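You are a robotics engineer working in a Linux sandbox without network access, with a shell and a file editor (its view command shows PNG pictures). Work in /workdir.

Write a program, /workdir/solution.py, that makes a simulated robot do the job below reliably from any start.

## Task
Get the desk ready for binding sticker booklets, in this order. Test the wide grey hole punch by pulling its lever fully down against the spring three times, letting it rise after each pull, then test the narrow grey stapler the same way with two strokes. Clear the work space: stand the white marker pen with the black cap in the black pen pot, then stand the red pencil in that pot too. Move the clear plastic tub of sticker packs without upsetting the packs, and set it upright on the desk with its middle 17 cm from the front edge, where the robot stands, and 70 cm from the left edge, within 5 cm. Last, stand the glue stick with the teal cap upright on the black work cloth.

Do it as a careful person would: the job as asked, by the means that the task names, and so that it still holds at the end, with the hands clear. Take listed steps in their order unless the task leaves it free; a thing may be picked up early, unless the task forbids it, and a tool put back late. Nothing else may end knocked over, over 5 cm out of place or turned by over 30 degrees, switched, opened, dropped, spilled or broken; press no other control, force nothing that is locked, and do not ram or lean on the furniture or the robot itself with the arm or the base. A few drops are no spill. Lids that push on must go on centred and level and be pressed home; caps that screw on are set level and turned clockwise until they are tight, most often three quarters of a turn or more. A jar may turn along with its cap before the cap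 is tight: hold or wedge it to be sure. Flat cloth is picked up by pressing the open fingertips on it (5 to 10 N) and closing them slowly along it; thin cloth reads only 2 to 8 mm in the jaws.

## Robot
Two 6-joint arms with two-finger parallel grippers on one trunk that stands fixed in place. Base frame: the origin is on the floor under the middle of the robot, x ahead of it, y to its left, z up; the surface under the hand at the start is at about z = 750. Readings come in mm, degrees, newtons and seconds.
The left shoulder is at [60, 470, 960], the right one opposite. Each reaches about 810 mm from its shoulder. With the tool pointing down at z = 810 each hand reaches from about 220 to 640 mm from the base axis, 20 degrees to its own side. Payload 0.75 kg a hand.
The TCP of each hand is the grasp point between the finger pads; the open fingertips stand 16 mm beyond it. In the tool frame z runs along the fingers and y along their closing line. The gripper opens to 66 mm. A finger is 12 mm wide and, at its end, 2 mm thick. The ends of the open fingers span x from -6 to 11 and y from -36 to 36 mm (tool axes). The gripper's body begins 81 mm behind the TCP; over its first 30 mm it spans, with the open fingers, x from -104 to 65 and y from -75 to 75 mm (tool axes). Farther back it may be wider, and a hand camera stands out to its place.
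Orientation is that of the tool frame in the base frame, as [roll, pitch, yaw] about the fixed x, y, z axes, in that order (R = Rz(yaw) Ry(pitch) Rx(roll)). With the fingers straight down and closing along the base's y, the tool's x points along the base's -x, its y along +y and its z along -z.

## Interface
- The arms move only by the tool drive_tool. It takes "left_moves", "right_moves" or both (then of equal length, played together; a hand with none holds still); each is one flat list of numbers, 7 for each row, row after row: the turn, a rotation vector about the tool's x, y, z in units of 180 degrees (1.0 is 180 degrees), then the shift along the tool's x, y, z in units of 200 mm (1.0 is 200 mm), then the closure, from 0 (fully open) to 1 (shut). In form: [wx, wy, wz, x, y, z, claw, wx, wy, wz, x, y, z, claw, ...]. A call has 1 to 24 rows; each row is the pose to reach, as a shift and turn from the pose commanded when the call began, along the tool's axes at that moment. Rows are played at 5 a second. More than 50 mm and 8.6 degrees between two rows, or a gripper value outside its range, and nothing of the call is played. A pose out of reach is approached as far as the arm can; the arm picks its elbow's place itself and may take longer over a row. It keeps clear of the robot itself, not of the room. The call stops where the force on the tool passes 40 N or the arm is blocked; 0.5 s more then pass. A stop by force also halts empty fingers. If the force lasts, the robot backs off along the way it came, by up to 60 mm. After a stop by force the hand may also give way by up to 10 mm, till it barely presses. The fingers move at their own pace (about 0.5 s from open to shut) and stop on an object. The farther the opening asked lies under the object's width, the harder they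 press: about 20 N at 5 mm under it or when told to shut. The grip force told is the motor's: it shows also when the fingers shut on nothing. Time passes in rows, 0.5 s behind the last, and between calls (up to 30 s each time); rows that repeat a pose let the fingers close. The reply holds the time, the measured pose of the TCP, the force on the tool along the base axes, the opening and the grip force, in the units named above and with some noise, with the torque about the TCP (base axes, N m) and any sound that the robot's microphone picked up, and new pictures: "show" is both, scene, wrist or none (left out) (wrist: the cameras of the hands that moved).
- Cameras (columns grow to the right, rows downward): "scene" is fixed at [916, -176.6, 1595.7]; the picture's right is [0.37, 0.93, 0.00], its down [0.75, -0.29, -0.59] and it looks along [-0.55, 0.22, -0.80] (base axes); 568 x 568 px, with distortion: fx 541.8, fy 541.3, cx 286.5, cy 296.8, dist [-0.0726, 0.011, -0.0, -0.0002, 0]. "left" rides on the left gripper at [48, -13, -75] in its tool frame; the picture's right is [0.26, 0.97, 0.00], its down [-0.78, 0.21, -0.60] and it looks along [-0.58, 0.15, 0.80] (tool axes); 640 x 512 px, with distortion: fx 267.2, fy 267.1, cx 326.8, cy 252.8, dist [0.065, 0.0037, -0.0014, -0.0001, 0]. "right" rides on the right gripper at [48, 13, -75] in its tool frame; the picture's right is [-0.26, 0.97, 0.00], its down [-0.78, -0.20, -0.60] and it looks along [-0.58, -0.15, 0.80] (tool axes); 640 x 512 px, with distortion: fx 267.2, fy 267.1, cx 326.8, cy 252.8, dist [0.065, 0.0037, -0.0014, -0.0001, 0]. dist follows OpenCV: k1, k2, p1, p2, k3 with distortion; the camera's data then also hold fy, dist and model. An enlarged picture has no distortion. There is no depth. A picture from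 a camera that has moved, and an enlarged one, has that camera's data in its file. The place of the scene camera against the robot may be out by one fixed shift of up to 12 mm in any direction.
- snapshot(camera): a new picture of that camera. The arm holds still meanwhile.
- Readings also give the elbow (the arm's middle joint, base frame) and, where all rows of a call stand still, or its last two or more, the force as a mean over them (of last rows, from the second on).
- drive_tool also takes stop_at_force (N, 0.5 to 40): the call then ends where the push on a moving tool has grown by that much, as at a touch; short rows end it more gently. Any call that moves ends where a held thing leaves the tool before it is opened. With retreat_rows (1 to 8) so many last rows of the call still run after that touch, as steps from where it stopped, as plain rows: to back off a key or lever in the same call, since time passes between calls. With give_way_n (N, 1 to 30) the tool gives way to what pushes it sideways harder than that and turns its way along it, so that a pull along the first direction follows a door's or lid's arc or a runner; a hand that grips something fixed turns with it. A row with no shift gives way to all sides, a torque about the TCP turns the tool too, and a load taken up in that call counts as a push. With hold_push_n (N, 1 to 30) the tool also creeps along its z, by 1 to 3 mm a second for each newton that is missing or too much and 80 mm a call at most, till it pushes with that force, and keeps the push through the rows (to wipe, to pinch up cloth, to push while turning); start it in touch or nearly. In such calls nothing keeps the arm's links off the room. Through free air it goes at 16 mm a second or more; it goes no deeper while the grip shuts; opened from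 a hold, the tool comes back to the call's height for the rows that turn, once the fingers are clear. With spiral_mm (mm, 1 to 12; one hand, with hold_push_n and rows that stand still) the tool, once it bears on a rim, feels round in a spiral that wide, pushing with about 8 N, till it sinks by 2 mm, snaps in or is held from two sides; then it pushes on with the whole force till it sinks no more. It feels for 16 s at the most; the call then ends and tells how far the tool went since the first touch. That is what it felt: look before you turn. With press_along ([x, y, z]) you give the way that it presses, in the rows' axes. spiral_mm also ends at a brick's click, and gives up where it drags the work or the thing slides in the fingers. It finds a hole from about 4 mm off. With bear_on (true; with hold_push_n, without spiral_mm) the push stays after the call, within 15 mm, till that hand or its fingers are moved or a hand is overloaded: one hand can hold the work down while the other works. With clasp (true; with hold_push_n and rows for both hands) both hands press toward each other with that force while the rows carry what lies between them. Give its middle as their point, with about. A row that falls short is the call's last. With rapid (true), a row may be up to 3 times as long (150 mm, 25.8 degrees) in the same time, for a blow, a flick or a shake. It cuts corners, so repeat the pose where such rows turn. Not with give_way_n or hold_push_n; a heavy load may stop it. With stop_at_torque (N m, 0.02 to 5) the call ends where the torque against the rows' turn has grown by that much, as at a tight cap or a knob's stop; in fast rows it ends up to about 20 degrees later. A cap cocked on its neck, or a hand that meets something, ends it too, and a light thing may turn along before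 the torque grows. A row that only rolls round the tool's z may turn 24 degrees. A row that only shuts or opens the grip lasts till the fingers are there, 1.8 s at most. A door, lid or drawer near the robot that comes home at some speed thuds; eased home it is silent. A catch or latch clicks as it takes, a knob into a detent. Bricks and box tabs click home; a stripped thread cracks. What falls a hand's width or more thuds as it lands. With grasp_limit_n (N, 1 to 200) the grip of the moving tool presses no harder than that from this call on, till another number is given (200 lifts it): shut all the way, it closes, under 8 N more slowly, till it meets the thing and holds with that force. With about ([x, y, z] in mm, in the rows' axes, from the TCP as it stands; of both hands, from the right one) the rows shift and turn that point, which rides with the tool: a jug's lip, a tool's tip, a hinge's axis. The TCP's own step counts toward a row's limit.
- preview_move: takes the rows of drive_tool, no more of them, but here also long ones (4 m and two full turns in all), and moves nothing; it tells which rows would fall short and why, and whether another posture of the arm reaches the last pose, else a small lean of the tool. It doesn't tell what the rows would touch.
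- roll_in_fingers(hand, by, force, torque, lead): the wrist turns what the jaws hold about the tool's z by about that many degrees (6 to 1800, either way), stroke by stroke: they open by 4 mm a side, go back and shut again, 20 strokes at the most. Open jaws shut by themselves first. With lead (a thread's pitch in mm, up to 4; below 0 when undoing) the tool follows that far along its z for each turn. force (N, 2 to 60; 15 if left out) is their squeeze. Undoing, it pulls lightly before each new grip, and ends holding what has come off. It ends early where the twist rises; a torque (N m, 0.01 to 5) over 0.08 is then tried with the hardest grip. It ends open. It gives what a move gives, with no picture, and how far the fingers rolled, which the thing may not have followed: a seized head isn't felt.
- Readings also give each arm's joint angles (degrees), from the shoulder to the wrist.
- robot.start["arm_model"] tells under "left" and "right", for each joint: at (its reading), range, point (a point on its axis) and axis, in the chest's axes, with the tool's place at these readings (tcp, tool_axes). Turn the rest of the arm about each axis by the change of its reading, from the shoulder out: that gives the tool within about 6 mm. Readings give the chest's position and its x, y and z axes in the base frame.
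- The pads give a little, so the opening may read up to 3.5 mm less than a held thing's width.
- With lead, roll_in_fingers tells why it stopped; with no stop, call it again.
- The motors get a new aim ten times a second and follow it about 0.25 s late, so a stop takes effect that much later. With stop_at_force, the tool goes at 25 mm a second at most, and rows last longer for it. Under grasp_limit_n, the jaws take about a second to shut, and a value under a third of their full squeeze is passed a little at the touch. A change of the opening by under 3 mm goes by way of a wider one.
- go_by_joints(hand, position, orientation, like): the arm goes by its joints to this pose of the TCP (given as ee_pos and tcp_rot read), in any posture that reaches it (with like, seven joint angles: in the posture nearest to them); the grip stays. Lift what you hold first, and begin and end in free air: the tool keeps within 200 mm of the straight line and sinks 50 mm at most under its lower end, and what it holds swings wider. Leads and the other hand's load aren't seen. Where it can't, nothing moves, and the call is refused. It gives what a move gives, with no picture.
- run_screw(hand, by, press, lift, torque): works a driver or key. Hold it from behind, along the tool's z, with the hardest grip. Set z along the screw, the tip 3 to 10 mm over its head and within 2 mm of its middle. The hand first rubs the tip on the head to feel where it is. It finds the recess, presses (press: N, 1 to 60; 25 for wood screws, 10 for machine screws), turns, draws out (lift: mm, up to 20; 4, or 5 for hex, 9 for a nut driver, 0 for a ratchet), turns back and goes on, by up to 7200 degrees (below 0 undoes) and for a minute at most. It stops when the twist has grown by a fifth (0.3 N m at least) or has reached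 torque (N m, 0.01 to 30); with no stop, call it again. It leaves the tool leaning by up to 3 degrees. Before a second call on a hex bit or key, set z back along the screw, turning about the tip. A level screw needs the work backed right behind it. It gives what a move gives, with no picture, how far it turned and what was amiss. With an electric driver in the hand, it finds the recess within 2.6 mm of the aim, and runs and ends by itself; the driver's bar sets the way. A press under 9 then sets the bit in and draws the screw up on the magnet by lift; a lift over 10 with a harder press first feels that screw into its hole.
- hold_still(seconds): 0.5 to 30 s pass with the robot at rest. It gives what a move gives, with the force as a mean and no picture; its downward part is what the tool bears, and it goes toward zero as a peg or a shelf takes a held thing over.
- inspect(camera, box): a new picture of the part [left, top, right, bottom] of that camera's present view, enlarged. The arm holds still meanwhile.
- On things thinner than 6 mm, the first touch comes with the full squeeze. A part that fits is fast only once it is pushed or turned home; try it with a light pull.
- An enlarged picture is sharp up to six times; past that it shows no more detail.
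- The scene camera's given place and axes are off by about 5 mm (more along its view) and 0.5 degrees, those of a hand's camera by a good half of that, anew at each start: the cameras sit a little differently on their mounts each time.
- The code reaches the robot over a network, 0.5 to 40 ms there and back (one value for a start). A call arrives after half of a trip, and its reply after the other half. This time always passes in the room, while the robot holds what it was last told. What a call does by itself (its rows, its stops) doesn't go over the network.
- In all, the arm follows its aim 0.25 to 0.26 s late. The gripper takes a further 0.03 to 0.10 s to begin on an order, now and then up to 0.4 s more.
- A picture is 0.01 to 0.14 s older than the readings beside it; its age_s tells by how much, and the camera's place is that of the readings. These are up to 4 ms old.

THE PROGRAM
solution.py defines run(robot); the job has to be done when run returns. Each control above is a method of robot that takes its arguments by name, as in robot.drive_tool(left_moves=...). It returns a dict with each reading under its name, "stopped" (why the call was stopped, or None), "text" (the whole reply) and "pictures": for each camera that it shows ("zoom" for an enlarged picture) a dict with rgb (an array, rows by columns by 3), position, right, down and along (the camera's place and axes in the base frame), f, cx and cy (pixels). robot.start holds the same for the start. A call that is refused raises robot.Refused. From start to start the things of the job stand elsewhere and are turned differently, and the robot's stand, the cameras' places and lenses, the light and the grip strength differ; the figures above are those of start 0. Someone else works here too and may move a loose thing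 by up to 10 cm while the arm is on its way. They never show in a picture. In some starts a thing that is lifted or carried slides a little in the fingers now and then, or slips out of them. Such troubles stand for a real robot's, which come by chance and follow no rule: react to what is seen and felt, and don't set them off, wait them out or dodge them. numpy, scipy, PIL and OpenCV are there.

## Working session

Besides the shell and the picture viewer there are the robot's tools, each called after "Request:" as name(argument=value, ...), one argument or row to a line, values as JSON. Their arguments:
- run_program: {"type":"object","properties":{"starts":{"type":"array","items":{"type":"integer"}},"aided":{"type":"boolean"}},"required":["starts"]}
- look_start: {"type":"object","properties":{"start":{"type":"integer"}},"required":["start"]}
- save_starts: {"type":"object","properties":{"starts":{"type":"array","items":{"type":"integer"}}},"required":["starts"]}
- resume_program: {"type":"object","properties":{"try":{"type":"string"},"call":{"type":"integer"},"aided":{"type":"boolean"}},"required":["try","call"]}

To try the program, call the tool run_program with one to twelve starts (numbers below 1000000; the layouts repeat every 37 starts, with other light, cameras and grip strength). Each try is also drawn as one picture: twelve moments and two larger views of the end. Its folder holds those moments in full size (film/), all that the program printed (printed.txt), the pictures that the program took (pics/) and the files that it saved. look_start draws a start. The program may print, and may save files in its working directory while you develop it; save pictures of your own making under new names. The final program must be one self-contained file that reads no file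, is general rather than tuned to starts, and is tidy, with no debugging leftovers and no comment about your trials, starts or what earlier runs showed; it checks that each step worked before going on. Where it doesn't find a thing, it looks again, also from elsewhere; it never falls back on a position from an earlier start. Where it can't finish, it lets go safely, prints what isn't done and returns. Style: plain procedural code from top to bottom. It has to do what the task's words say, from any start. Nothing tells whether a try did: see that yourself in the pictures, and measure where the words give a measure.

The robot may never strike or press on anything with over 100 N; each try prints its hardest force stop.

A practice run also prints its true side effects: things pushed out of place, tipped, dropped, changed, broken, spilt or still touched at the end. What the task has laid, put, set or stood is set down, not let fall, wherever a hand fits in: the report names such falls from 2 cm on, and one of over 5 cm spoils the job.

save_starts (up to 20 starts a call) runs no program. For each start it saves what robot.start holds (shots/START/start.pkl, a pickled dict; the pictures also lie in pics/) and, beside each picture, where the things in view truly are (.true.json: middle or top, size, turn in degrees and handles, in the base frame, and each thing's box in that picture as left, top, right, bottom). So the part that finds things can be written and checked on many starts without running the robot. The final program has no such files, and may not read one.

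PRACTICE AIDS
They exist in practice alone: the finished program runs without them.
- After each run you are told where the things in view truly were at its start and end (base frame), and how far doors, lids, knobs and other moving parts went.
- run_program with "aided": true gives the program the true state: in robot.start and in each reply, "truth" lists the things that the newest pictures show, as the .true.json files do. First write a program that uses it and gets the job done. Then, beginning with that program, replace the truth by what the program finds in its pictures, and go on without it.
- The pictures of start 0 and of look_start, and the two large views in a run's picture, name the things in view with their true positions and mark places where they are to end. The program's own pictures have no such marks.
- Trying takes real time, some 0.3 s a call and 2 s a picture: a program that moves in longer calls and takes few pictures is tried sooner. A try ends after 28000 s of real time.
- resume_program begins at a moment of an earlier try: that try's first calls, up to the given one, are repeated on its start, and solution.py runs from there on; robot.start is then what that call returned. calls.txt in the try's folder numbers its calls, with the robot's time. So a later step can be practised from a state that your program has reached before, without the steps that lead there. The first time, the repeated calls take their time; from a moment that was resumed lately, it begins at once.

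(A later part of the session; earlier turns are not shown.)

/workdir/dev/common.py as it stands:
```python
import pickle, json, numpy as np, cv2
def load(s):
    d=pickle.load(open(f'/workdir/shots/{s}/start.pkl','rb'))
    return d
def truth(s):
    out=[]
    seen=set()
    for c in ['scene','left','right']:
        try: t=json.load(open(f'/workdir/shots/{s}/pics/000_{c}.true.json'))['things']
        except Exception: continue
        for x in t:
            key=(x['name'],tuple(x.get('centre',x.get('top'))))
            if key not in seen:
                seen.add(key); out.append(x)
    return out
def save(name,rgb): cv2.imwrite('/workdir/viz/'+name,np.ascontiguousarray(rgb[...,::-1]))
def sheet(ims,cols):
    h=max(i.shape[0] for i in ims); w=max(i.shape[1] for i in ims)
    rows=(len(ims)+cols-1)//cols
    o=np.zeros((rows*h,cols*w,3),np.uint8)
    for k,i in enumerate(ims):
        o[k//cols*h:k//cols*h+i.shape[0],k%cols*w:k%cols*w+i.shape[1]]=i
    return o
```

View /workdir/viz/sheet0.png

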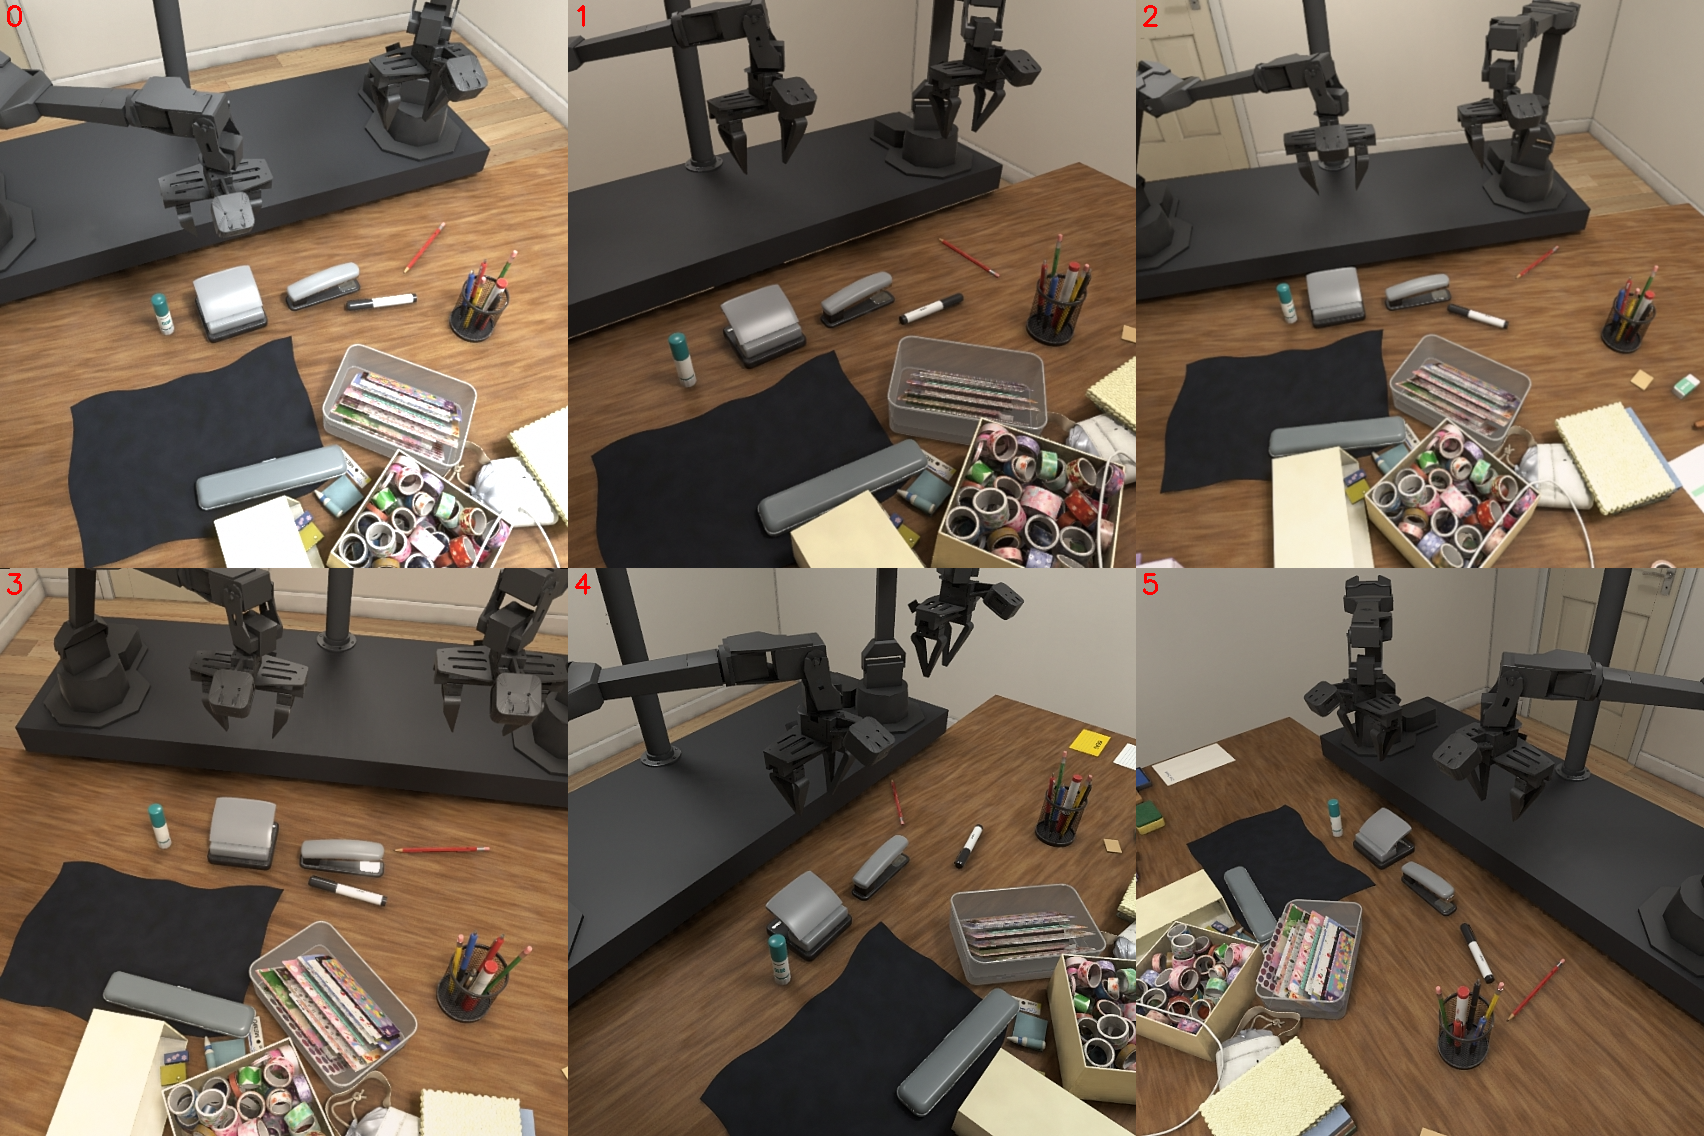

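View /workdir/viz/sheet6.png

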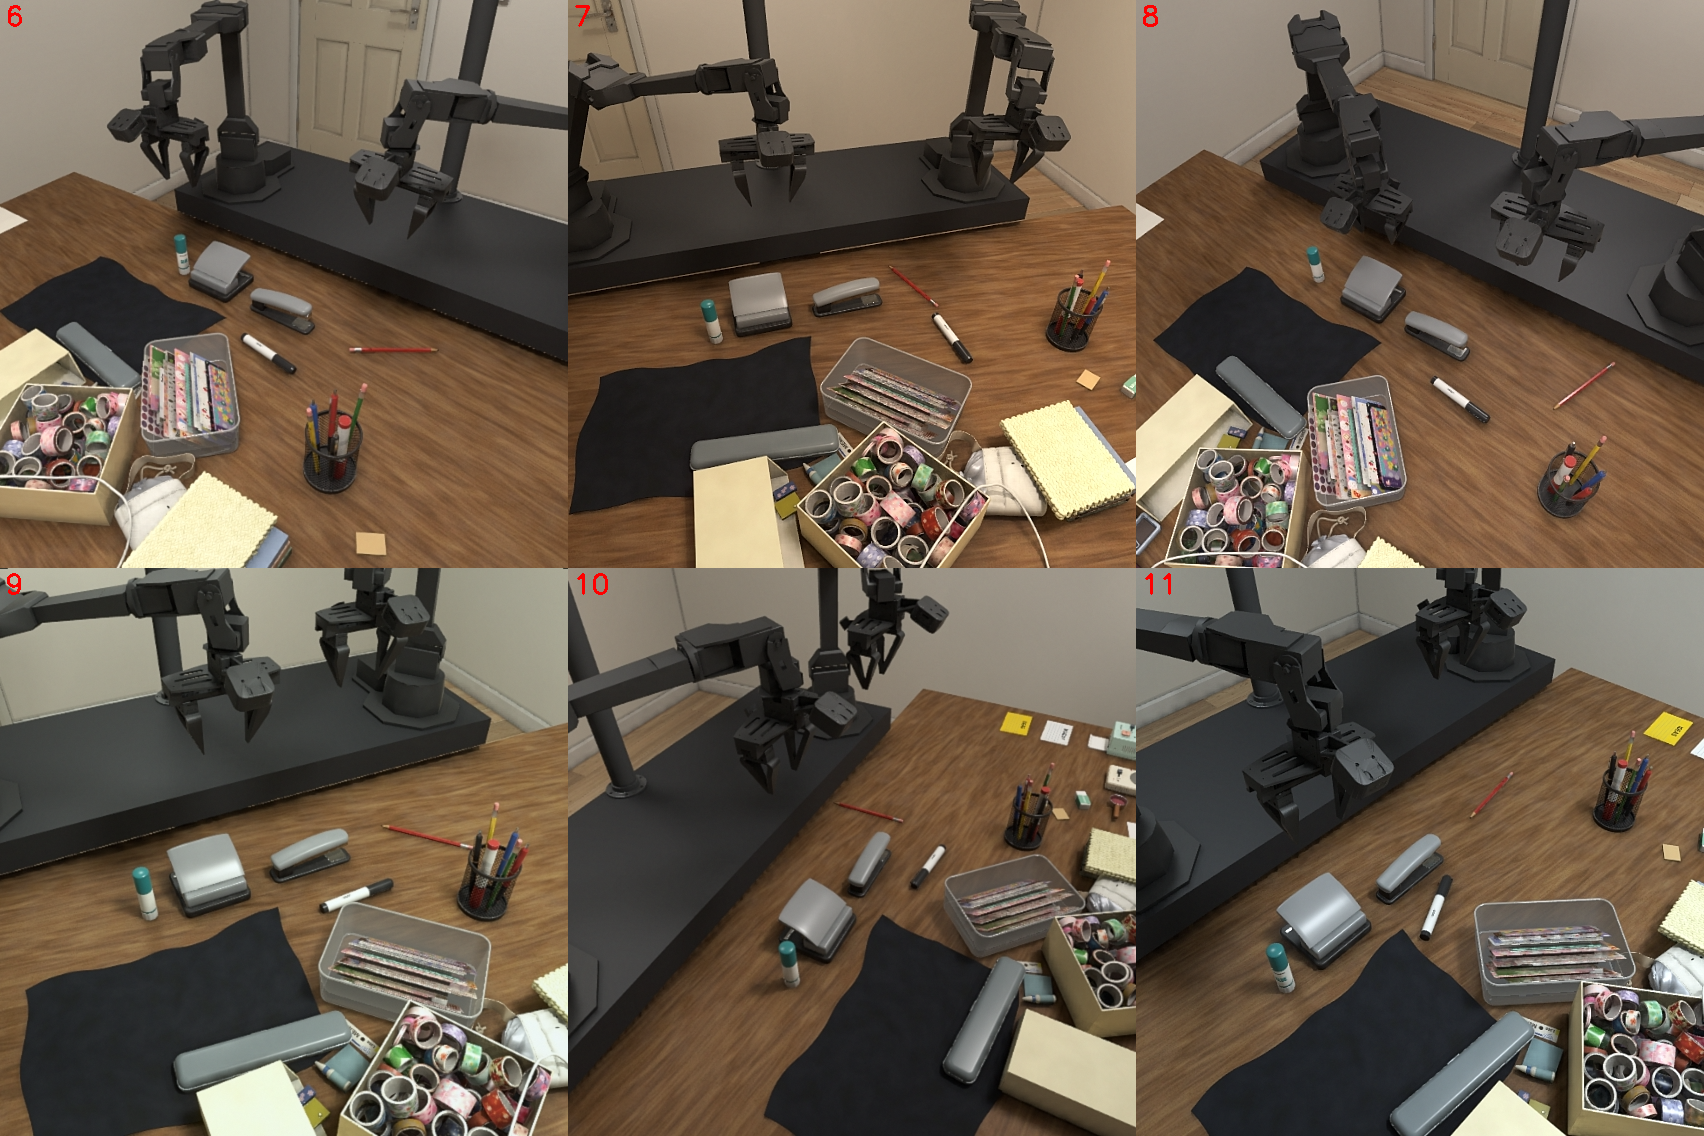

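View /workdir/viz/sheet12.png

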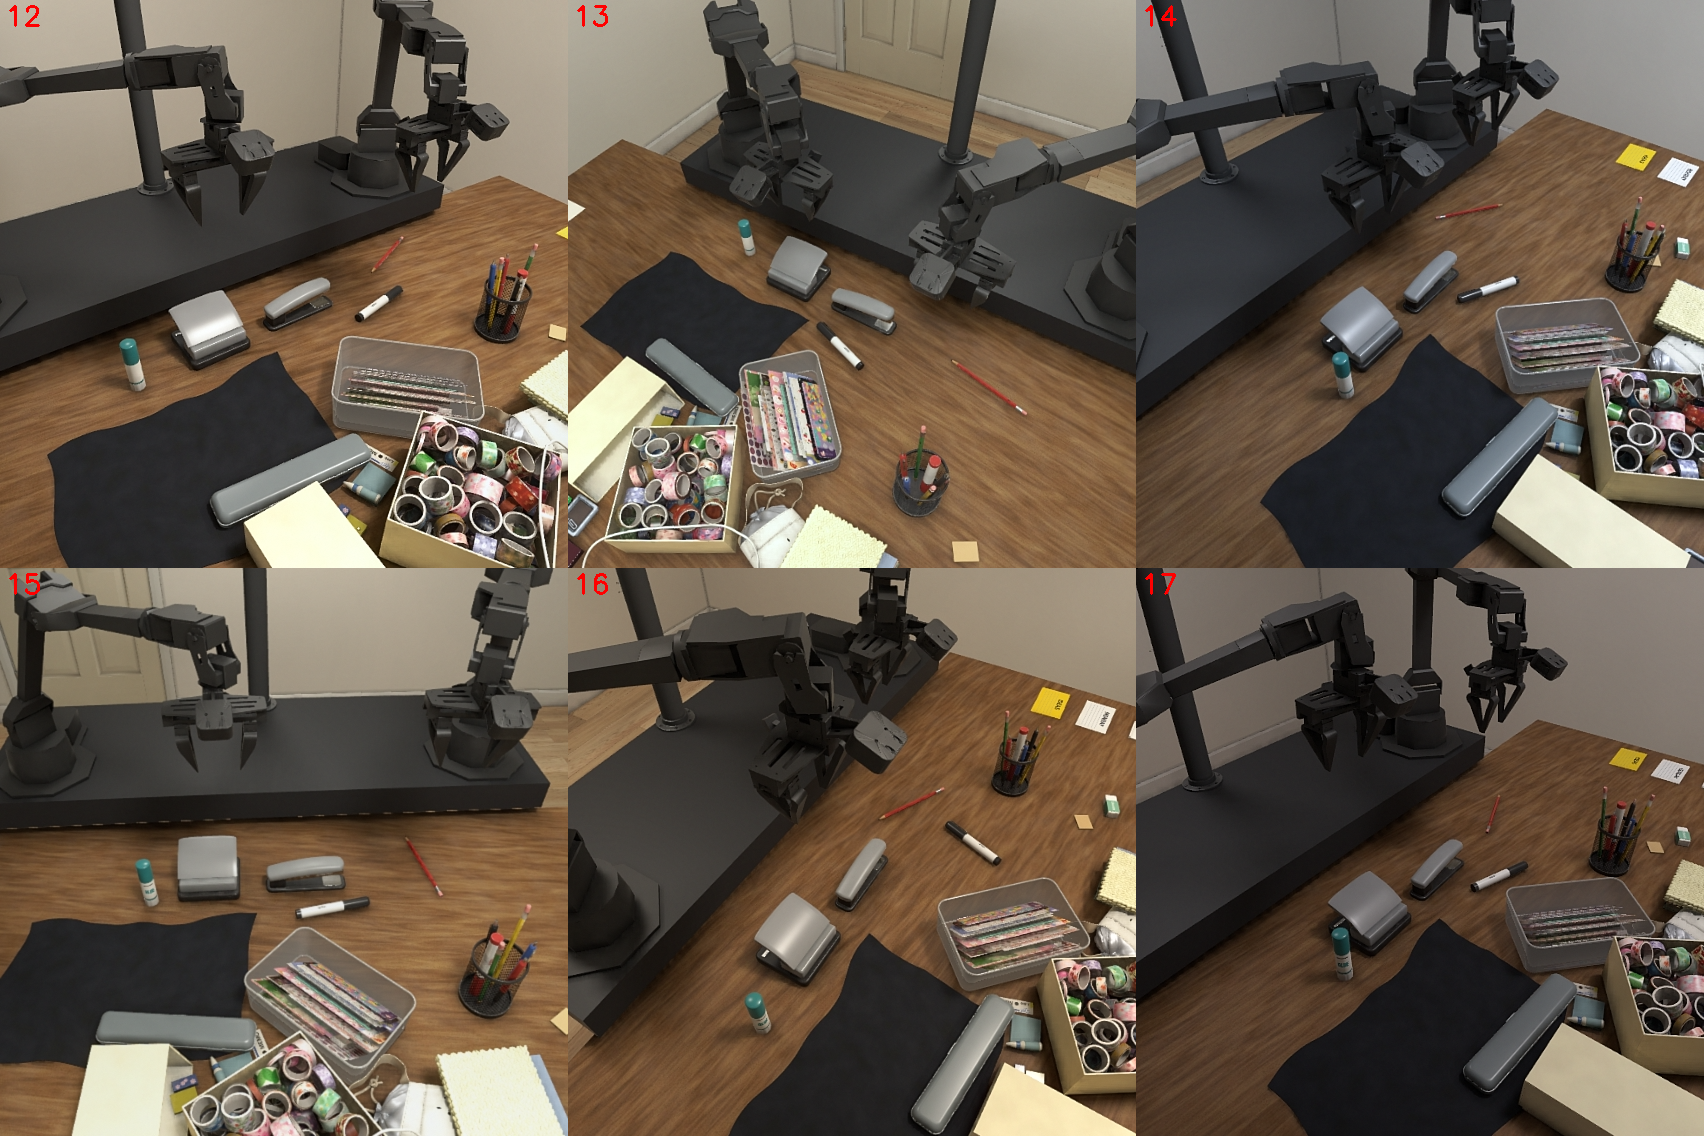

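View /workdir/viz/sheet18.png

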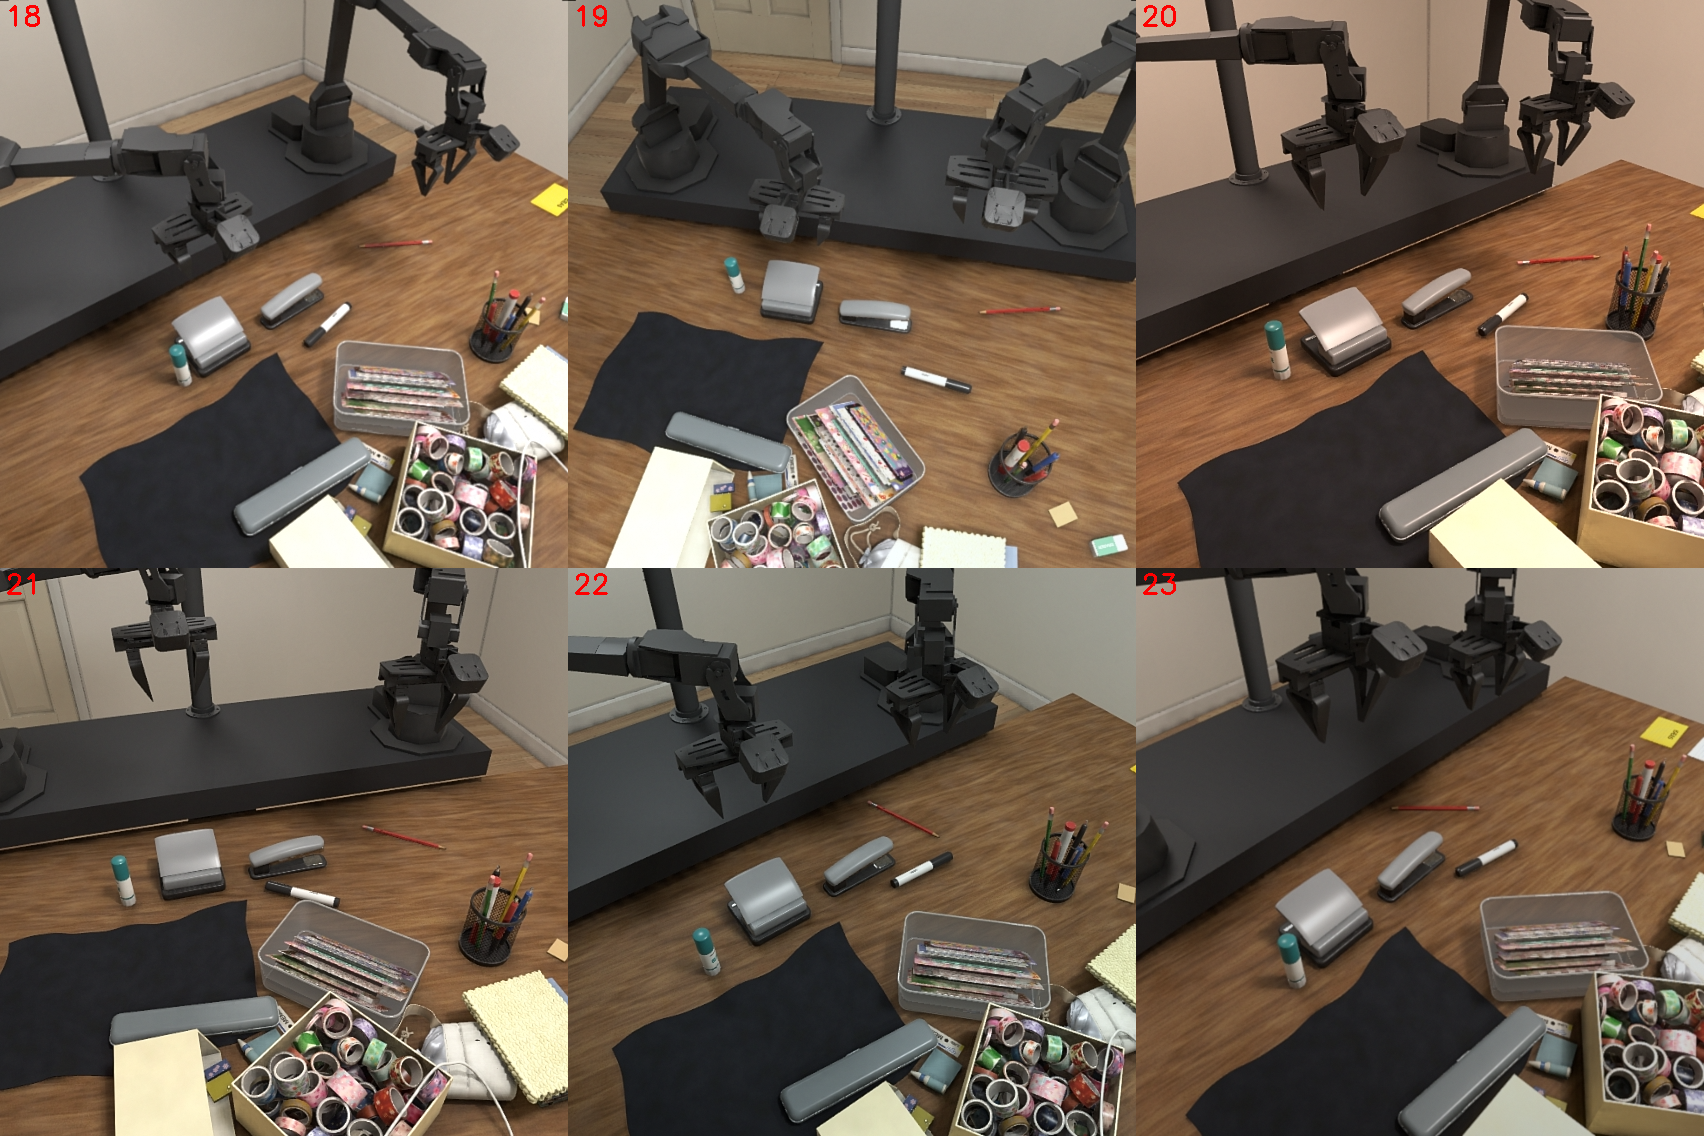

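View /workdir/viz/sheet24.png

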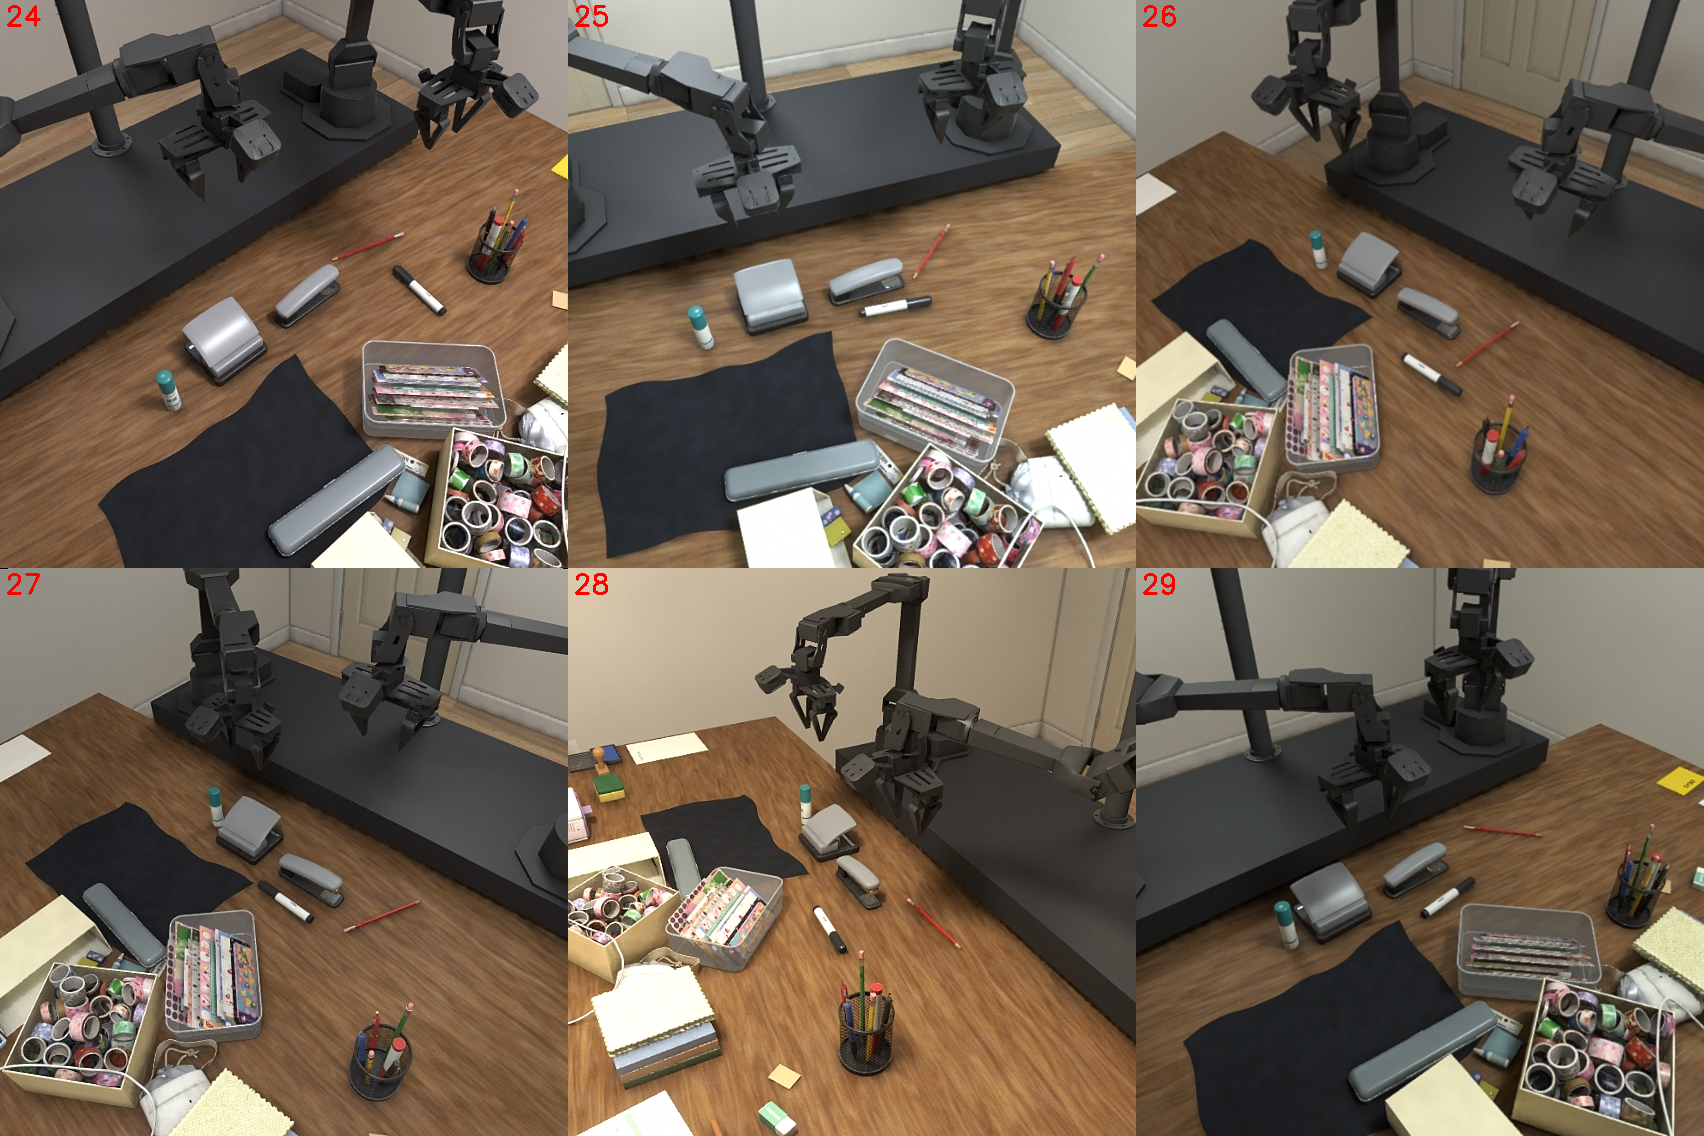

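```bash
cd /workdir/dev; python3 -c "
from common import *
for s in range(40):
    d=load(s); p=d['pictures']['scene']
    print(s,p['position'],p['rgb'].shape,round(p['f']),p['dist'][:2],'L',d['left_ee_pos'],'R',d['right_ee_pos'], d['pictures']['left']['f'],d['pictures']['left']['dist'][:2],d['pictures']['right']['f'],d['pictures']['left']['rgb'].shape, d['chest position'])
for s in range(12):
    t=truth(s)
    pot=[x for x in t if x['name']=='pen pot'][0]
    print(s,pot, set(x['name'] for x in t))
    for x in t:
        if x.get('tilt',0)>30: print('   ',x['name'],np.array(x['centre'])-pot['top'],x['size'],x['yaw'],x['tilt'],x['foot_top_z'])
"
```

```text
0 [ 916.  -176.6 1595.7] (568, 568, 3) 542 [-0.0726  0.011 ] L [338.1, 246.5, 1106.6] R [350.0, -53.0, 1000.1] 267.2 [0.065  0.0037] 267.2 (512, 640, 3) [0.0, 0.0, 960.1]
1 [1006.7 -365.6 1405.6] (568, 568, 3) 550 [-0.0726  0.011 ] L [373.4, 265.4, 1063.0] R [285.4, -50.3, 1051.6] 267.2 [0.065  0.0037] 267.2 (512, 640, 3) [0.0, 0.1, 960.0]
2 [1036.9  -65.5 1505.3] (568, 568, 3) 471 [-0.0726  0.011 ] L [321.6, 268.1, 1091.4] R [288.3, -32.0, 1052.7] 267.2 [0.065  0.0037] 267.2 (512, 640, 3) [-0.1, -0.1, 960.0]
3 [ 971.9   61.7 1575.1] (568, 568, 3) 576 [-0.0726  0.011 ] L [353.1, 224.7, 1082.0] R [344.7, -81.7, 1035.0] 267.2 [0.065  0.0037] 267.2 (512, 640, 3) [0.1, 0.0, 959.9]
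4 [ 767.4 -516.3 1438.5] (568, 568, 3) 519 [-0.0726  0.011 ] L [339.9, 243.9, 1103.4] R [344.9, -79.3, 1012.1] 267.2 [0.065  0.0037] 267.2 (512, 640, 3) [0.1, 0.2, 960.0]
5 [ 774.9  543.7 1485.1] (568, 568, 3) 478 [-0.0726  0.011 ] L [309.4, 172.9, 1066.3] R [331.2, -125.2, 1049.1] 267.2 [0.065  0.0037] 267.2 (512, 640, 3) [-0.1, 0.1, 959.9]
6 [1010.8  309.7 1439.8] (568, 568, 3) 497 [-0.0726  0.011 ] L [347.3, 71.5, 1033.8] R [421.1, -321.1, 1042.7] 267.2 [0.065  0.0037] 267.2 (512, 640, 3) [0.2, 0.1, 959.9]
7 [1116.2 -120.  1445.6] (568, 568, 3) 484 [-0.0726  0.011 ] L [434.3, 327.9, 1051.6] R [348.4, -62.6, 1031.8] 267.2 [0.065  0.0037] 267.2 (512, 640, 3) [0.1, 0.0, 960.1]
8 [ 870.1  382.4 1621.3] (568, 568, 3) 498 [-0.0726  0.011 ] L [346.0, 235.6, 1077.7] R [345.8, -74.3, 976.4] 267.2 [0.065  0.0037] 267.2 (512, 640, 3) [-0.0, 0.0, 960.1]
9 [1018.5 -281.9 1448.1] (568, 568, 3) 578 [-0.0726  0.011 ] L [312.0, 168.3, 1068.8] R [348.3, -63.3, 1031.7] 267.2 [0.065  0.0037] 267.2 (512, 640, 3) [-0.1, -0.1, 960.1]
10 [ 652.2 -582.8 1459.9] (568, 568, 3) 489 [-0.0726  0.011 ] L [300.1, 189.0, 1105.0] R [280.4, -74.9, 1048.2] 267.2 [0.065  0.0037] 267.2 (512, 640, 3) [0.1, -0.2, 960.2]
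11 [ 823.6 -621.1 1499.9] (568, 568, 3) 563 [-0.0726  0.011 ] L [283.5, 61.7, 1055.7] R [394.7, -323.5, 1039.1] 267.2 [0.065  0.0037] 267.2 (512, 640, 3) [0.0, 0.1, 959.9]
12 [ 953.9 -383.5 1388.8] (568, 568, 3) 520 [-0.0726  0.011 ] L [415.9, 259.9, 1026.4] R [342.3, -89.9, 1036.4] 267.2 [0.065  0.0037] 267.2 (512, 640, 3) [-0.1, -0.1, 959.9]
13 [ 851.   309.2 1598.4] (568, 568, 3) 491 [-0.0726  0.011 ] L [362.8, 208.7, 1008.2] R [340.5, -97.2, 1028.6] 267.2 [0.065  0.0037] 267.2 (512, 640, 3) [0.1, -0.0, 959.9]
14 [ 782.7 -512.7 1469.2] (568, 568, 3) 503 [-0.0726  0.011 ] L [367.5, 200.7, 1046.3] R [347.8, -65.2, 1008.7] 267.2 [0.065  0.0037] 267.2 (512, 640, 3) [0.1, -0.0, 959.9]
15 [1078.4  -15.4 1476.4] (568, 568, 3) 544 [-0.0726  0.011 ] L [418.3, 292.4, 1053.5] R [346.3, -73.9, 1016.8] 267.2 [0.065  0.0037] 267.2 (512, 640, 3) [-0.0, -0.0, 960.0]
16 [ 663.8 -657.4 1536.7] (568, 568, 3) 526 [-0.0726  0.011 ] L [288.4, 28.9, 1047.2] R [375.4, -286.1, 1096.9] 267.2 [0.065  0.0037] 267.2 (512, 640, 3) [0.0, -0.1, 960.0]
17 [ 786.  -537.5 1398.4] (568, 568, 3) 515 [-0.0726  0.011 ] L [375.1, 269.2, 1035.7] R [289.0, -24.9, 1056.6] 267.2 [0.065  0.0037] 267.2 (512, 640, 3) [-0.1, 0.1, 960.1]
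18 [ 893.4 -310.4 1542.2] (568, 568, 3) 510 [-0.0726  0.011 ] L [456.0, 383.6, 999.5] R [350.9, -45.7, 976.0] 267.2 [0.065  0.0037] 267.2 (512, 640, 3) [-0.0, -0.1, 960.1]
19 [ 909.5  121.5 1654.3] (568, 568, 3) 511 [-0.0726  0.011 ] L [348.6, 232.4, 1071.8] R [345.4, -75.2, 976.8] 267.2 [0.065  0.0037] 267.2 (512, 640, 3) [-0.2, 0.0, 960.0]
20 [ 962.5 -463.6 1348.3] (568, 568, 3) 568 [-0.0726  0.011 ] L [431.6, 247.4, 1002.9] R [343.2, -88.4, 1013.9] 267.2 [0.065  0.0037] 267.2 (512, 640, 3) [-0.1, 0.1, 960.0]
21 [1110.5 -140.9 1405.4] (568, 568, 3) 538 [-0.0726  0.011 ] L [415.7, 268.9, 1040.3] R [274.2, -95.0, 1083.4] 267.2 [0.065  0.0037] 267.2 (512, 640, 3) [-0.0, 0.3, 959.8]
22 [ 906.6 -339.2 1502.5] (568, 568, 3) 548 [-0.0726  0.011 ] L [366.6, 201.0, 1016.9] R [332.1, -121.5, 1005.0] 267.2 [0.065  0.0037] 267.2 (512, 640, 3) [-0.0, 0.0, 960.0]
23 [ 832.5 -647.1 1440.2] (568, 568, 3) 562 [-0.0726  0.011 ] L [348.9, 61.5, 1012.3] R [345.6, -236.2, 1089.6] 267.2 [0.065  0.0037] 267.2 (512, 640, 3) [-0.1, -0.1, 960.1]
24 [ 791.8 -373.4 1588.7] (568, 568, 3) 545 [-0.0726  0.011 ] L [419.8, 298.3, 1059.2] R [286.8, -43.8, 1061.6] 267.2 [0.065  0.0037] 267.2 (512, 640, 3) [-0.2, -0.0, 960.0]
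25 [ 959.  -179.8 1562.7] (568, 568, 3) 545 [-0.0726  0.011 ] L [353.3, 224.3, 1067.0] R [336.3, -110.5, 978.2] 267.2 [0.065  0.0037] 267.2 (512, 640, 3) [0.0, 0.1, 959.8]
26 [ 868.9  249.6 1564.4] (568, 568, 3) 496 [-0.0726  0.011 ] L [286.7, 46.9, 1058.0] R [374.5, -337.6, 1099.7] 267.2 [0.065  0.0037] 267.2 (512, 640, 3) [-0.0, -0.1, 960.0]
27 [ 902.   433.6 1559.3] (568, 568, 3) 511 [-0.0726  0.011 ] L [261.2, 127.0, 1076.6] R [338.1, -104.1, 977.8] 267.2 [0.065  0.0037] 267.2 (512, 640, 3) [0.2, 0.1, 960.1]
28 [ 889.7  852.7 1570.7] (568, 568, 3) 672 [-0.0726  0.011 ] L [353.1, 24.3, 995.1] R [360.3, -329.1, 1031.3] 267.2 [0.065  0.0037] 267.2 (512, 640, 3) [-0.0, -0.1, 960.1]
29 [ 906.7 -383.9 1445.3] (568, 568, 3) 511 [-0.0726  0.011 ] L [315.3, 160.8, 1081.4] R [349.7, -52.4, 976.2] 267.2 [0.065  0.0037] 267.2 (512, 640, 3) [0.0, -0.0, 959.9]
30 [1135.7 -164.3 1347.7] (568, 568, 3) 578 [-0.0726  0.011 ] L [336.2, 249.0, 1066.5] R [337.6, -106.2, 978.2] 267.2 [0.065  0.0037] 267.2 (512, 640, 3) [-0.1, -0.1, 959.9]
31 [ 904.7  599.3 1913.6] (568, 568, 3) 673 [-0.0726  0.011 ] L [348.8, 231.4, 1062.0] R [350.1, -49.5, 975.8] 267.2 [0.065  0.0037] 267.2 (512, 640, 3) [-0.0, -0.1, 959.9]
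32 [ 570.4 -649.7 1363.5] (568, 568, 3) 579 [-0.0726  0.011 ] L [304.4, 181.4, 1106.1] R [347.0, -70.4, 1032.1] 267.2 [0.065  0.0037] 267.2 (512, 640, 3) [0.1, 0.1, 960.0]
33 [ 873.3  653.2 1400.9] (568, 568, 3) 534 [-0.0726  0.011 ] L [332.0, 255.8, 1096.9] R [336.8, -109.2, 1032.1] 267.2 [0.065  0.0037] 267.2 (512, 640, 3) [-0.1, 0.1, 960.0]
34 [ 943.9 -225.2 1564.7] (568, 568, 3) 536 [-0.0726  0.011 ] L [342.0, 240.9, 1069.9] R [282.9, -63.6, 1064.5] 267.2 [0.065  0.0037] 267.2 (512, 640, 3) [0.1, -0.1, 960.0]
35 [1138.1 -143.6 1479. ] (568, 568, 3) 485 [-0.0726  0.011 ] L [353.1, 24.2, 975.8] R [368.3, -265.7, 1089.2] 267.2 [0.065  0.0037] 267.2 (512, 640, 3) [0.1, -0.0, 959.9]
36 [ 840.4 -462.9 1483. ] (568, 568, 3) 585 [-0.0726  0.011 ] L [345.7, 235.0, 1091.6] R [346.3, -71.4, 976.4] 267.2 [0.065  0.0037] 267.2 (512, 640, 3) [0.2, -0.0, 960.2]
37 [ 616.4  780.3 1436.6] (568, 568, 3) 492 [-0.0726  0.011 ] L [305.5, 286.3, 1089.0] R [353.3, -13.5, 975.0] 267.2 [0.065  0.0037] 267.2 (512, 640, 3) [-0.1, 0.1, 960.0]
38 [ 877.1  542.4 1463.5] (568, 568, 3) 494 [-0.0726  0.011 ] L [335.9, 250.5, 1089.9] R [346.0, -71.6, 976.5] 267.2 [0.065  0.0037] 267.2 (512, 640, 3) [-0.2, 0.0, 960.0]
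39 [ 760.5 -448.7 1500.3] (568, 568, 3) 553 [-0.0726  0.011 ] L [355.1, 340.9, 1078.7] R [289.9, 2.1, 1043.1] 267.2 [0.065  0.0037] 267.2 (512, 640, 3) [0.1, 0.1, 960.0]
0 {'name': 'pen pot', 'top': [524.0, 351.0, 754.0], 'size': [55.0, 55.0], 'yaw': -131.0} {'hole punch lever', 'pen pot', 'marker pen', 'desk front strip', 'sticker tub', 'pen', 'work cloth', 'pencil', 'glue stick', 'stapler', 'hole punch', 'stapler arm'}
    pen [-19. -20.  71.] [142.0, 12.0, 10.0] 51.0 97 [753.0, 896.0]
    pencil [ 10. -30.  85.] [172.0, 8.0, 8.0] 110.0 96 [753.0, 925.0]
    pen [-28.   4.  71.] [142.0, 12.0, 10.0] -11.0 83 [753.0, 896.0]
    pencil [-11.  30.  85.] [172.0, 8.0, 8.0] -69.0 83 [753.0, 925.0]
    pen [27. -6. 71.] [142.0, 12.0, 10.0] 165.0 91 [753.0, 896.0]
1 {'name': 'pen pot', 'top': [591.0, 324.0, 754.0], 'size': [55.0, 55.0], 'yaw': -83.0} {'hole punch lever', 'pen pot', 'marker pen', 'desk front strip', 'sticker tub', 'pen', 'work cloth', 'pencil', 'glue stick', 'stapler', 'hole punch', 'stapler arm'}
    pencil [-29.  12.  85.] [172.0, 8.0, 8.0] -21.0 83 [753.0, 925.0]
    pen [-22. -18.  71.] [142.0, 12.0, 10.0] 37.0 83 [753.0, 896.0]
    pen [  3. -28.  71.] [142.0, 12.0, 10.0] 99.0 97 [753.0, 896.0]
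    pencil [ 30. -12.  85.] [172.0, 8.0, 8.0] 158.0 96 [753.0, 925.0]
    marker pen [ 0. 17. 67.] [135.0, 20.0, 18.0] 23.0 90 [754.0, 889.0]
2 {'name': 'pen pot', 'top': [524.0, 505.0, 754.0], 'size': [55.0, 55.0], 'yaw': -117.0} {'hole punch lever', 'checked sticker pack', 'pen pot', 'marker pen', 'desk front strip', 'sticker tub', 'pen', 'work cloth', 'pencil', 'glue stick', 'stapler', 'hole punch', 'stapler arm'}
    pen [-14. -25.  71.] [142.0, 12.0, 10.0] 65.0 97 [753.0, 896.0]
    pencil [ 18. -27.  85.] [172.0, 8.0, 8.0] 124.0 96 [753.0, 925.0]
    pen [-29.  -3.  71.] [142.0, 12.0, 10.0] 3.0 83 [753.0, 896.0]
    pencil [-18.  27.  85.] [172.0, 8.0, 8.0] -55.0 83 [753.0, 925.0]
    checked sticker pack [  32. -365.   22.] [135.0, 65.0, 1.0] -135.0 44 [753.0, 799.0]
3 {'name': 'pen pot', 'top': [584.0, 277.0, 754.0], 'size': [55.0, 55.0], 'yaw': -154.0} {'hole punch lever', 'pen pot', 'marker pen', 'desk front strip', 'sticker tub', 'pen', 'work cloth', 'pencil', 'glue stick', 'stapler', 'hole punch', 'stapler arm'}
    pen [-26. -11.  71.] [142.0, 12.0, 10.0] 28.0 97 [753.0, 896.0]
    pencil [ -2. -32.  85.] [172.0, 8.0, 8.0] 87.0 96 [753.0, 925.0]
    pen [-24.  15.  71.] [142.0, 12.0, 10.0] -34.0 83 [753.0, 896.0]
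    pencil [ 2. 32. 85.] [172.0, 8.0, 8.0] -92.0 83 [753.0, 925.0]
    pen [ 23. -16.  71.] [142.0, 12.0, 10.0] 142.0 91 [753.0, 896.0]
4 {'name': 'pen pot', 'top': [569.0, 400.0, 754.0], 'size': [55.0, 55.0], 'yaw': -98.0} {'hole punch lever', 'pebble sticker pack', 'pen pot', 'marker pen', 'desk front strip', 'sticker tub', 'pen', 'work cloth', 'pencil', 'glue stick', 'stapler', 'hole punch', 'stapler arm', 'rosy sticker pack'}
    pen [-26. -12.  71.] [142.0, 12.0, 10.0] 22.0 83 [753.0, 896.0]
    pencil [-25.  19.  85.] [172.0, 8.0, 8.0] -36.0 83 [753.0, 925.0]
    pen [ -5. -28.  71.] [142.0, 12.0, 10.0] 84.0 97 [753.0, 896.0]
    pebble sticker pack [  59. -348.   27.] [125.0, 79.0, 1.0] -135.0 44 [753.0, 809.0]
    rosy sticker pack [  71. -363.   33.] [135.0, 95.0, 1.0] -135.0 44 [753.0, 820.0]
5 {'name': 'pen pot', 'top': [495.0, 313.0, 754.0], 'size': [55.0, 55.0], 'yaw': 82.0} {'hole punch lever', 'pen pot', 'marker pen', 'desk front strip', 'sticker tub', 'pen', 'work cloth', 'pencil', 'glue stick', 'stapler', 'hole punch', 'stapler arm'}
    pen [-26. -10.  71.] [142.0, 12.0, 10.0] 18.0 91 [753.0, 896.0]
    pencil [-25.  20.  85.] [172.0, 8.0, 8.0] -37.0 96 [753.0, 925.0]
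    pencil [ 25. -19.  85.] [172.0, 8.0, 8.0] 144.0 83 [753.0, 925.0]
    marker pen [ -4. -16.  67.] [135.0, 20.0, 18.0] -172.0 90 [754.0, 889.0]
    pen [ 5. 28. 71.] [142.0, 12.0, 10.0] -96.0 97 [753.0, 896.0]
6 {'name': 'pen pot', 'top': [612.0, 134.0, 754.0], 'size': [55.0, 55.0], 'yaw': -88.0} {'hole punch lever', 'pen pot', 'marker pen', 'desk front strip', 'sticker tub', 'pen', 'work cloth', 'pencil', 'glue stick', 'stapler', 'hole punch', 'stapler arm'}
    pencil [-28.  14.  85.] [172.0, 8.0, 8.0] -26.0 83 [753.0, 925.0]
    pen [-24. -16.  71.] [142.0, 12.0, 10.0] 32.0 83 [753.0, 896.0]
    pen [  0. -28.  71.] [142.0, 12.0, 10.0] 94.0 97 [753.0, 896.0]
    marker pen [ 2. 17. 67.] [135.0, 20.0, 18.0] 19.0 90 [754.0, 889.0]
    pencil [ 28. -15.  85.] [172.0, 8.0, 8.0] 153.0 96 [753.0, 925.0]
7 {'name': 'pen pot', 'top': [572.0, 466.0, 754.0], 'size': [55.0, 55.0], 'yaw': 44.0} {'hole punch lever', 'pen pot', 'marker pen', 'desk front strip', 'sticker tub', 'pen', 'work cloth', 'pencil', 'glue stick', 'stapler', 'hole punch', 'stapler arm'}
    pencil [  8. -31.  85.] [172.0, 8.0, 8.0] 106.0 83 [753.0, 925.0]
    pen [-27.   9.  71.] [142.0, 12.0, 10.0] -20.0 91 [753.0, 896.0]
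    marker pen [-13. -10.  67.] [135.0, 20.0, 18.0] 150.0 90 [754.0, 889.0]
    pencil [-8. 31. 85.] [172.0, 8.0, 8.0] -75.0 96 [753.0, 925.0]
    pen [28. -7. 71.] [142.0, 12.0, 10.0] 164.0 83 [753.0, 896.0]
8 {'name': 'pen pot', 'top': [514.0, 420.0, 754.0], 'size': [55.0, 55.0], 'yaw': 104.0} {'hole punch lever', 'pen pot', 'marker pen', 'desk front strip', 'sticker tub', 'pen', 'work cloth', 'pencil', 'glue stick', 'stapler', 'hole punch', 'stapler arm'}
    pencil [-31.   8.  85.] [172.0, 8.0, 8.0] -15.0 96 [753.0, 925.0]
    pen [-21. -19.  71.] [142.0, 12.0, 10.0] 40.0 91 [753.0, 896.0]
    marker pen [  2. -17.  67.] [135.0, 20.0, 18.0] -149.0 90 [754.0, 889.0]
    pencil [31. -8. 85.] [172.0, 8.0, 8.0] 166.0 83 [753.0, 925.0]
    pen [-6. 27. 71.] [142.0, 12.0, 10.0] -74.0 97 [753.0, 896.0]
9 {'name': 'pen pot', 'top': [561.0, 287.0, 754.0], 'size': [55.0, 55.0], 'yaw': 101.0} {'hole punch lever', 'pen pot', 'marker pen', 'desk front strip', 'sticker tub', 'pen', 'work cloth', 'pencil', 'glue stick', 'stapler', 'hole punch', 'stapler arm'}
    pencil [-30.  10.  85.] [172.0, 8.0, 8.0] -18.0 96 [753.0, 925.0]
    pen [-22. -18.  71.] [142.0, 12.0, 10.0] 37.0 91 [753.0, 896.0]
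    marker pen [  1. -17.  67.] [135.0, 20.0, 18.0] -153.0 90 [754.0, 889.0]
    pen [-4. 28. 71.] [142.0, 12.0, 10.0] -77.0 97 [753.0, 896.0]
    pencil [ 30. -10.  85.] [172.0, 8.0, 8.0] 163.0 83 [753.0, 925.0]
10 {'name': 'pen pot', 'top': [618.0, 312.0, 754.0], 'size': [55.0, 55.0], 'yaw': -169.0} {'hole punch lever', 'pen pot', 'marker pen', 'desk front strip', 'sticker tub', 'pen', 'work cloth', 'pencil', 'glue stick', 'stapler', 'hole punch', 'stapler arm'}
    pencil [-10. -30.  85.] [172.0, 8.0, 8.0] 72.0 96 [753.0, 925.0]
    pen [-28.  -5.  71.] [142.0, 12.0, 10.0] 13.0 97 [753.0, 896.0]
    pen [-20.  21.  71.] [142.0, 12.0, 10.0] -49.0 83 [753.0, 896.0]
    pencil [10. 30. 85.] [172.0, 8.0, 8.0] -107.0 83 [753.0, 925.0]
    pen [ 18. -22.  71.] [142.0, 12.0, 10.0] 127.0 91 [753.0, 896.0]
11 {'name': 'pen pot', 'top': [550.0, 254.0, 754.0], 'size': [55.0, 55.0], 'yaw': 63.0} {'hole punch lever', 'pebble sticker pack', 'pen pot', 'marker pen', 'pen case lid', 'desk front strip', 'sticker tub', 'pen', 'work cloth', 'pencil', 'glue stick', 'stapler', 'hole punch', 'stapler arm', 'rosy sticker pack', 'pen case'}
    pen [-28.  -1.  71.] [142.0, 12.0, 10.0] -1.0 91 [753.0, 896.0]
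    rosy sticker pack [  90. -417.   33.] [135.0, 95.0, 1.0] -135.0 44 [753.0, 820.0]
    pebble sticker pack [  78. -402.   27.] [125.0, 79.0, 1.0] -135.0 44 [753.0, 809.0]
```

```bash
cd /workdir/dev; cat > geo.py <<'E'
import numpy as np, cv2
from scipy.spatial.transform import Rotation as Rot
def cam_of(p):
    return dict(C=np.array(p['position'],float),R=np.array([p['right'],p['down'],p['along']],float),
      K=np.array([[p['f'],0,p['cx']],[0,p.get('fy',p['f']),p['cy']],[0,0,1.]]),dist=np.array(p.get('dist',[0,0,0,0,0]),float),rgb=p['rgb'])
def project(c,P):
    q=(np.asarray(P,float)-c['C'])@c['R'].T
    z=np.maximum(q[...,2],1e-6)
    x=q[...,0]/z;y=q[...,1]/z
    r2=x*x+y*y
    k1,k2,p1,p2,k3=c['dist']
    r2c=np.minimum(r2,4)
    s=1+k1*r2c+k2*r2c*r2c
    xd=x*s+2*p1*x*y+p2*(r2+2*x*x); yd=y*s+p1*(r2+2*y*y)+2*p2*x*y
    return np.stack([c['K'][0,0]*xd+c['K'][0,2],c['K'][1,1]*yd+c['K'][1,2]],-1)
def ortho(c,x0,x1,y0,y1,res,z=750,img=None):
    X,Y=np.meshgrid(np.arange(x0,x1,res),np.arange(y0,y1,res),indexing='ij')
    uv=project(c,np.stack([X,Y,np.full(X.shape,z)],-1)).astype(np.float32)
    return cv2.remap(c['rgb'] if img is None else img,uv[...,0],uv[...,1],cv2.INTER_LINEAR)
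E
python3 -c "
from common import *
from geo import *
ims=[]
for s in [0,5]:
    d=load(s)
    for c in ['scene','left','right']:
        ims.append(ortho(cam_of(d['pictures'][c]),150,750,-350,550,1.5))
save('o.png',sheet(ims,3))
"
```

```text
(no output)
```

View /workdir/viz/o.png

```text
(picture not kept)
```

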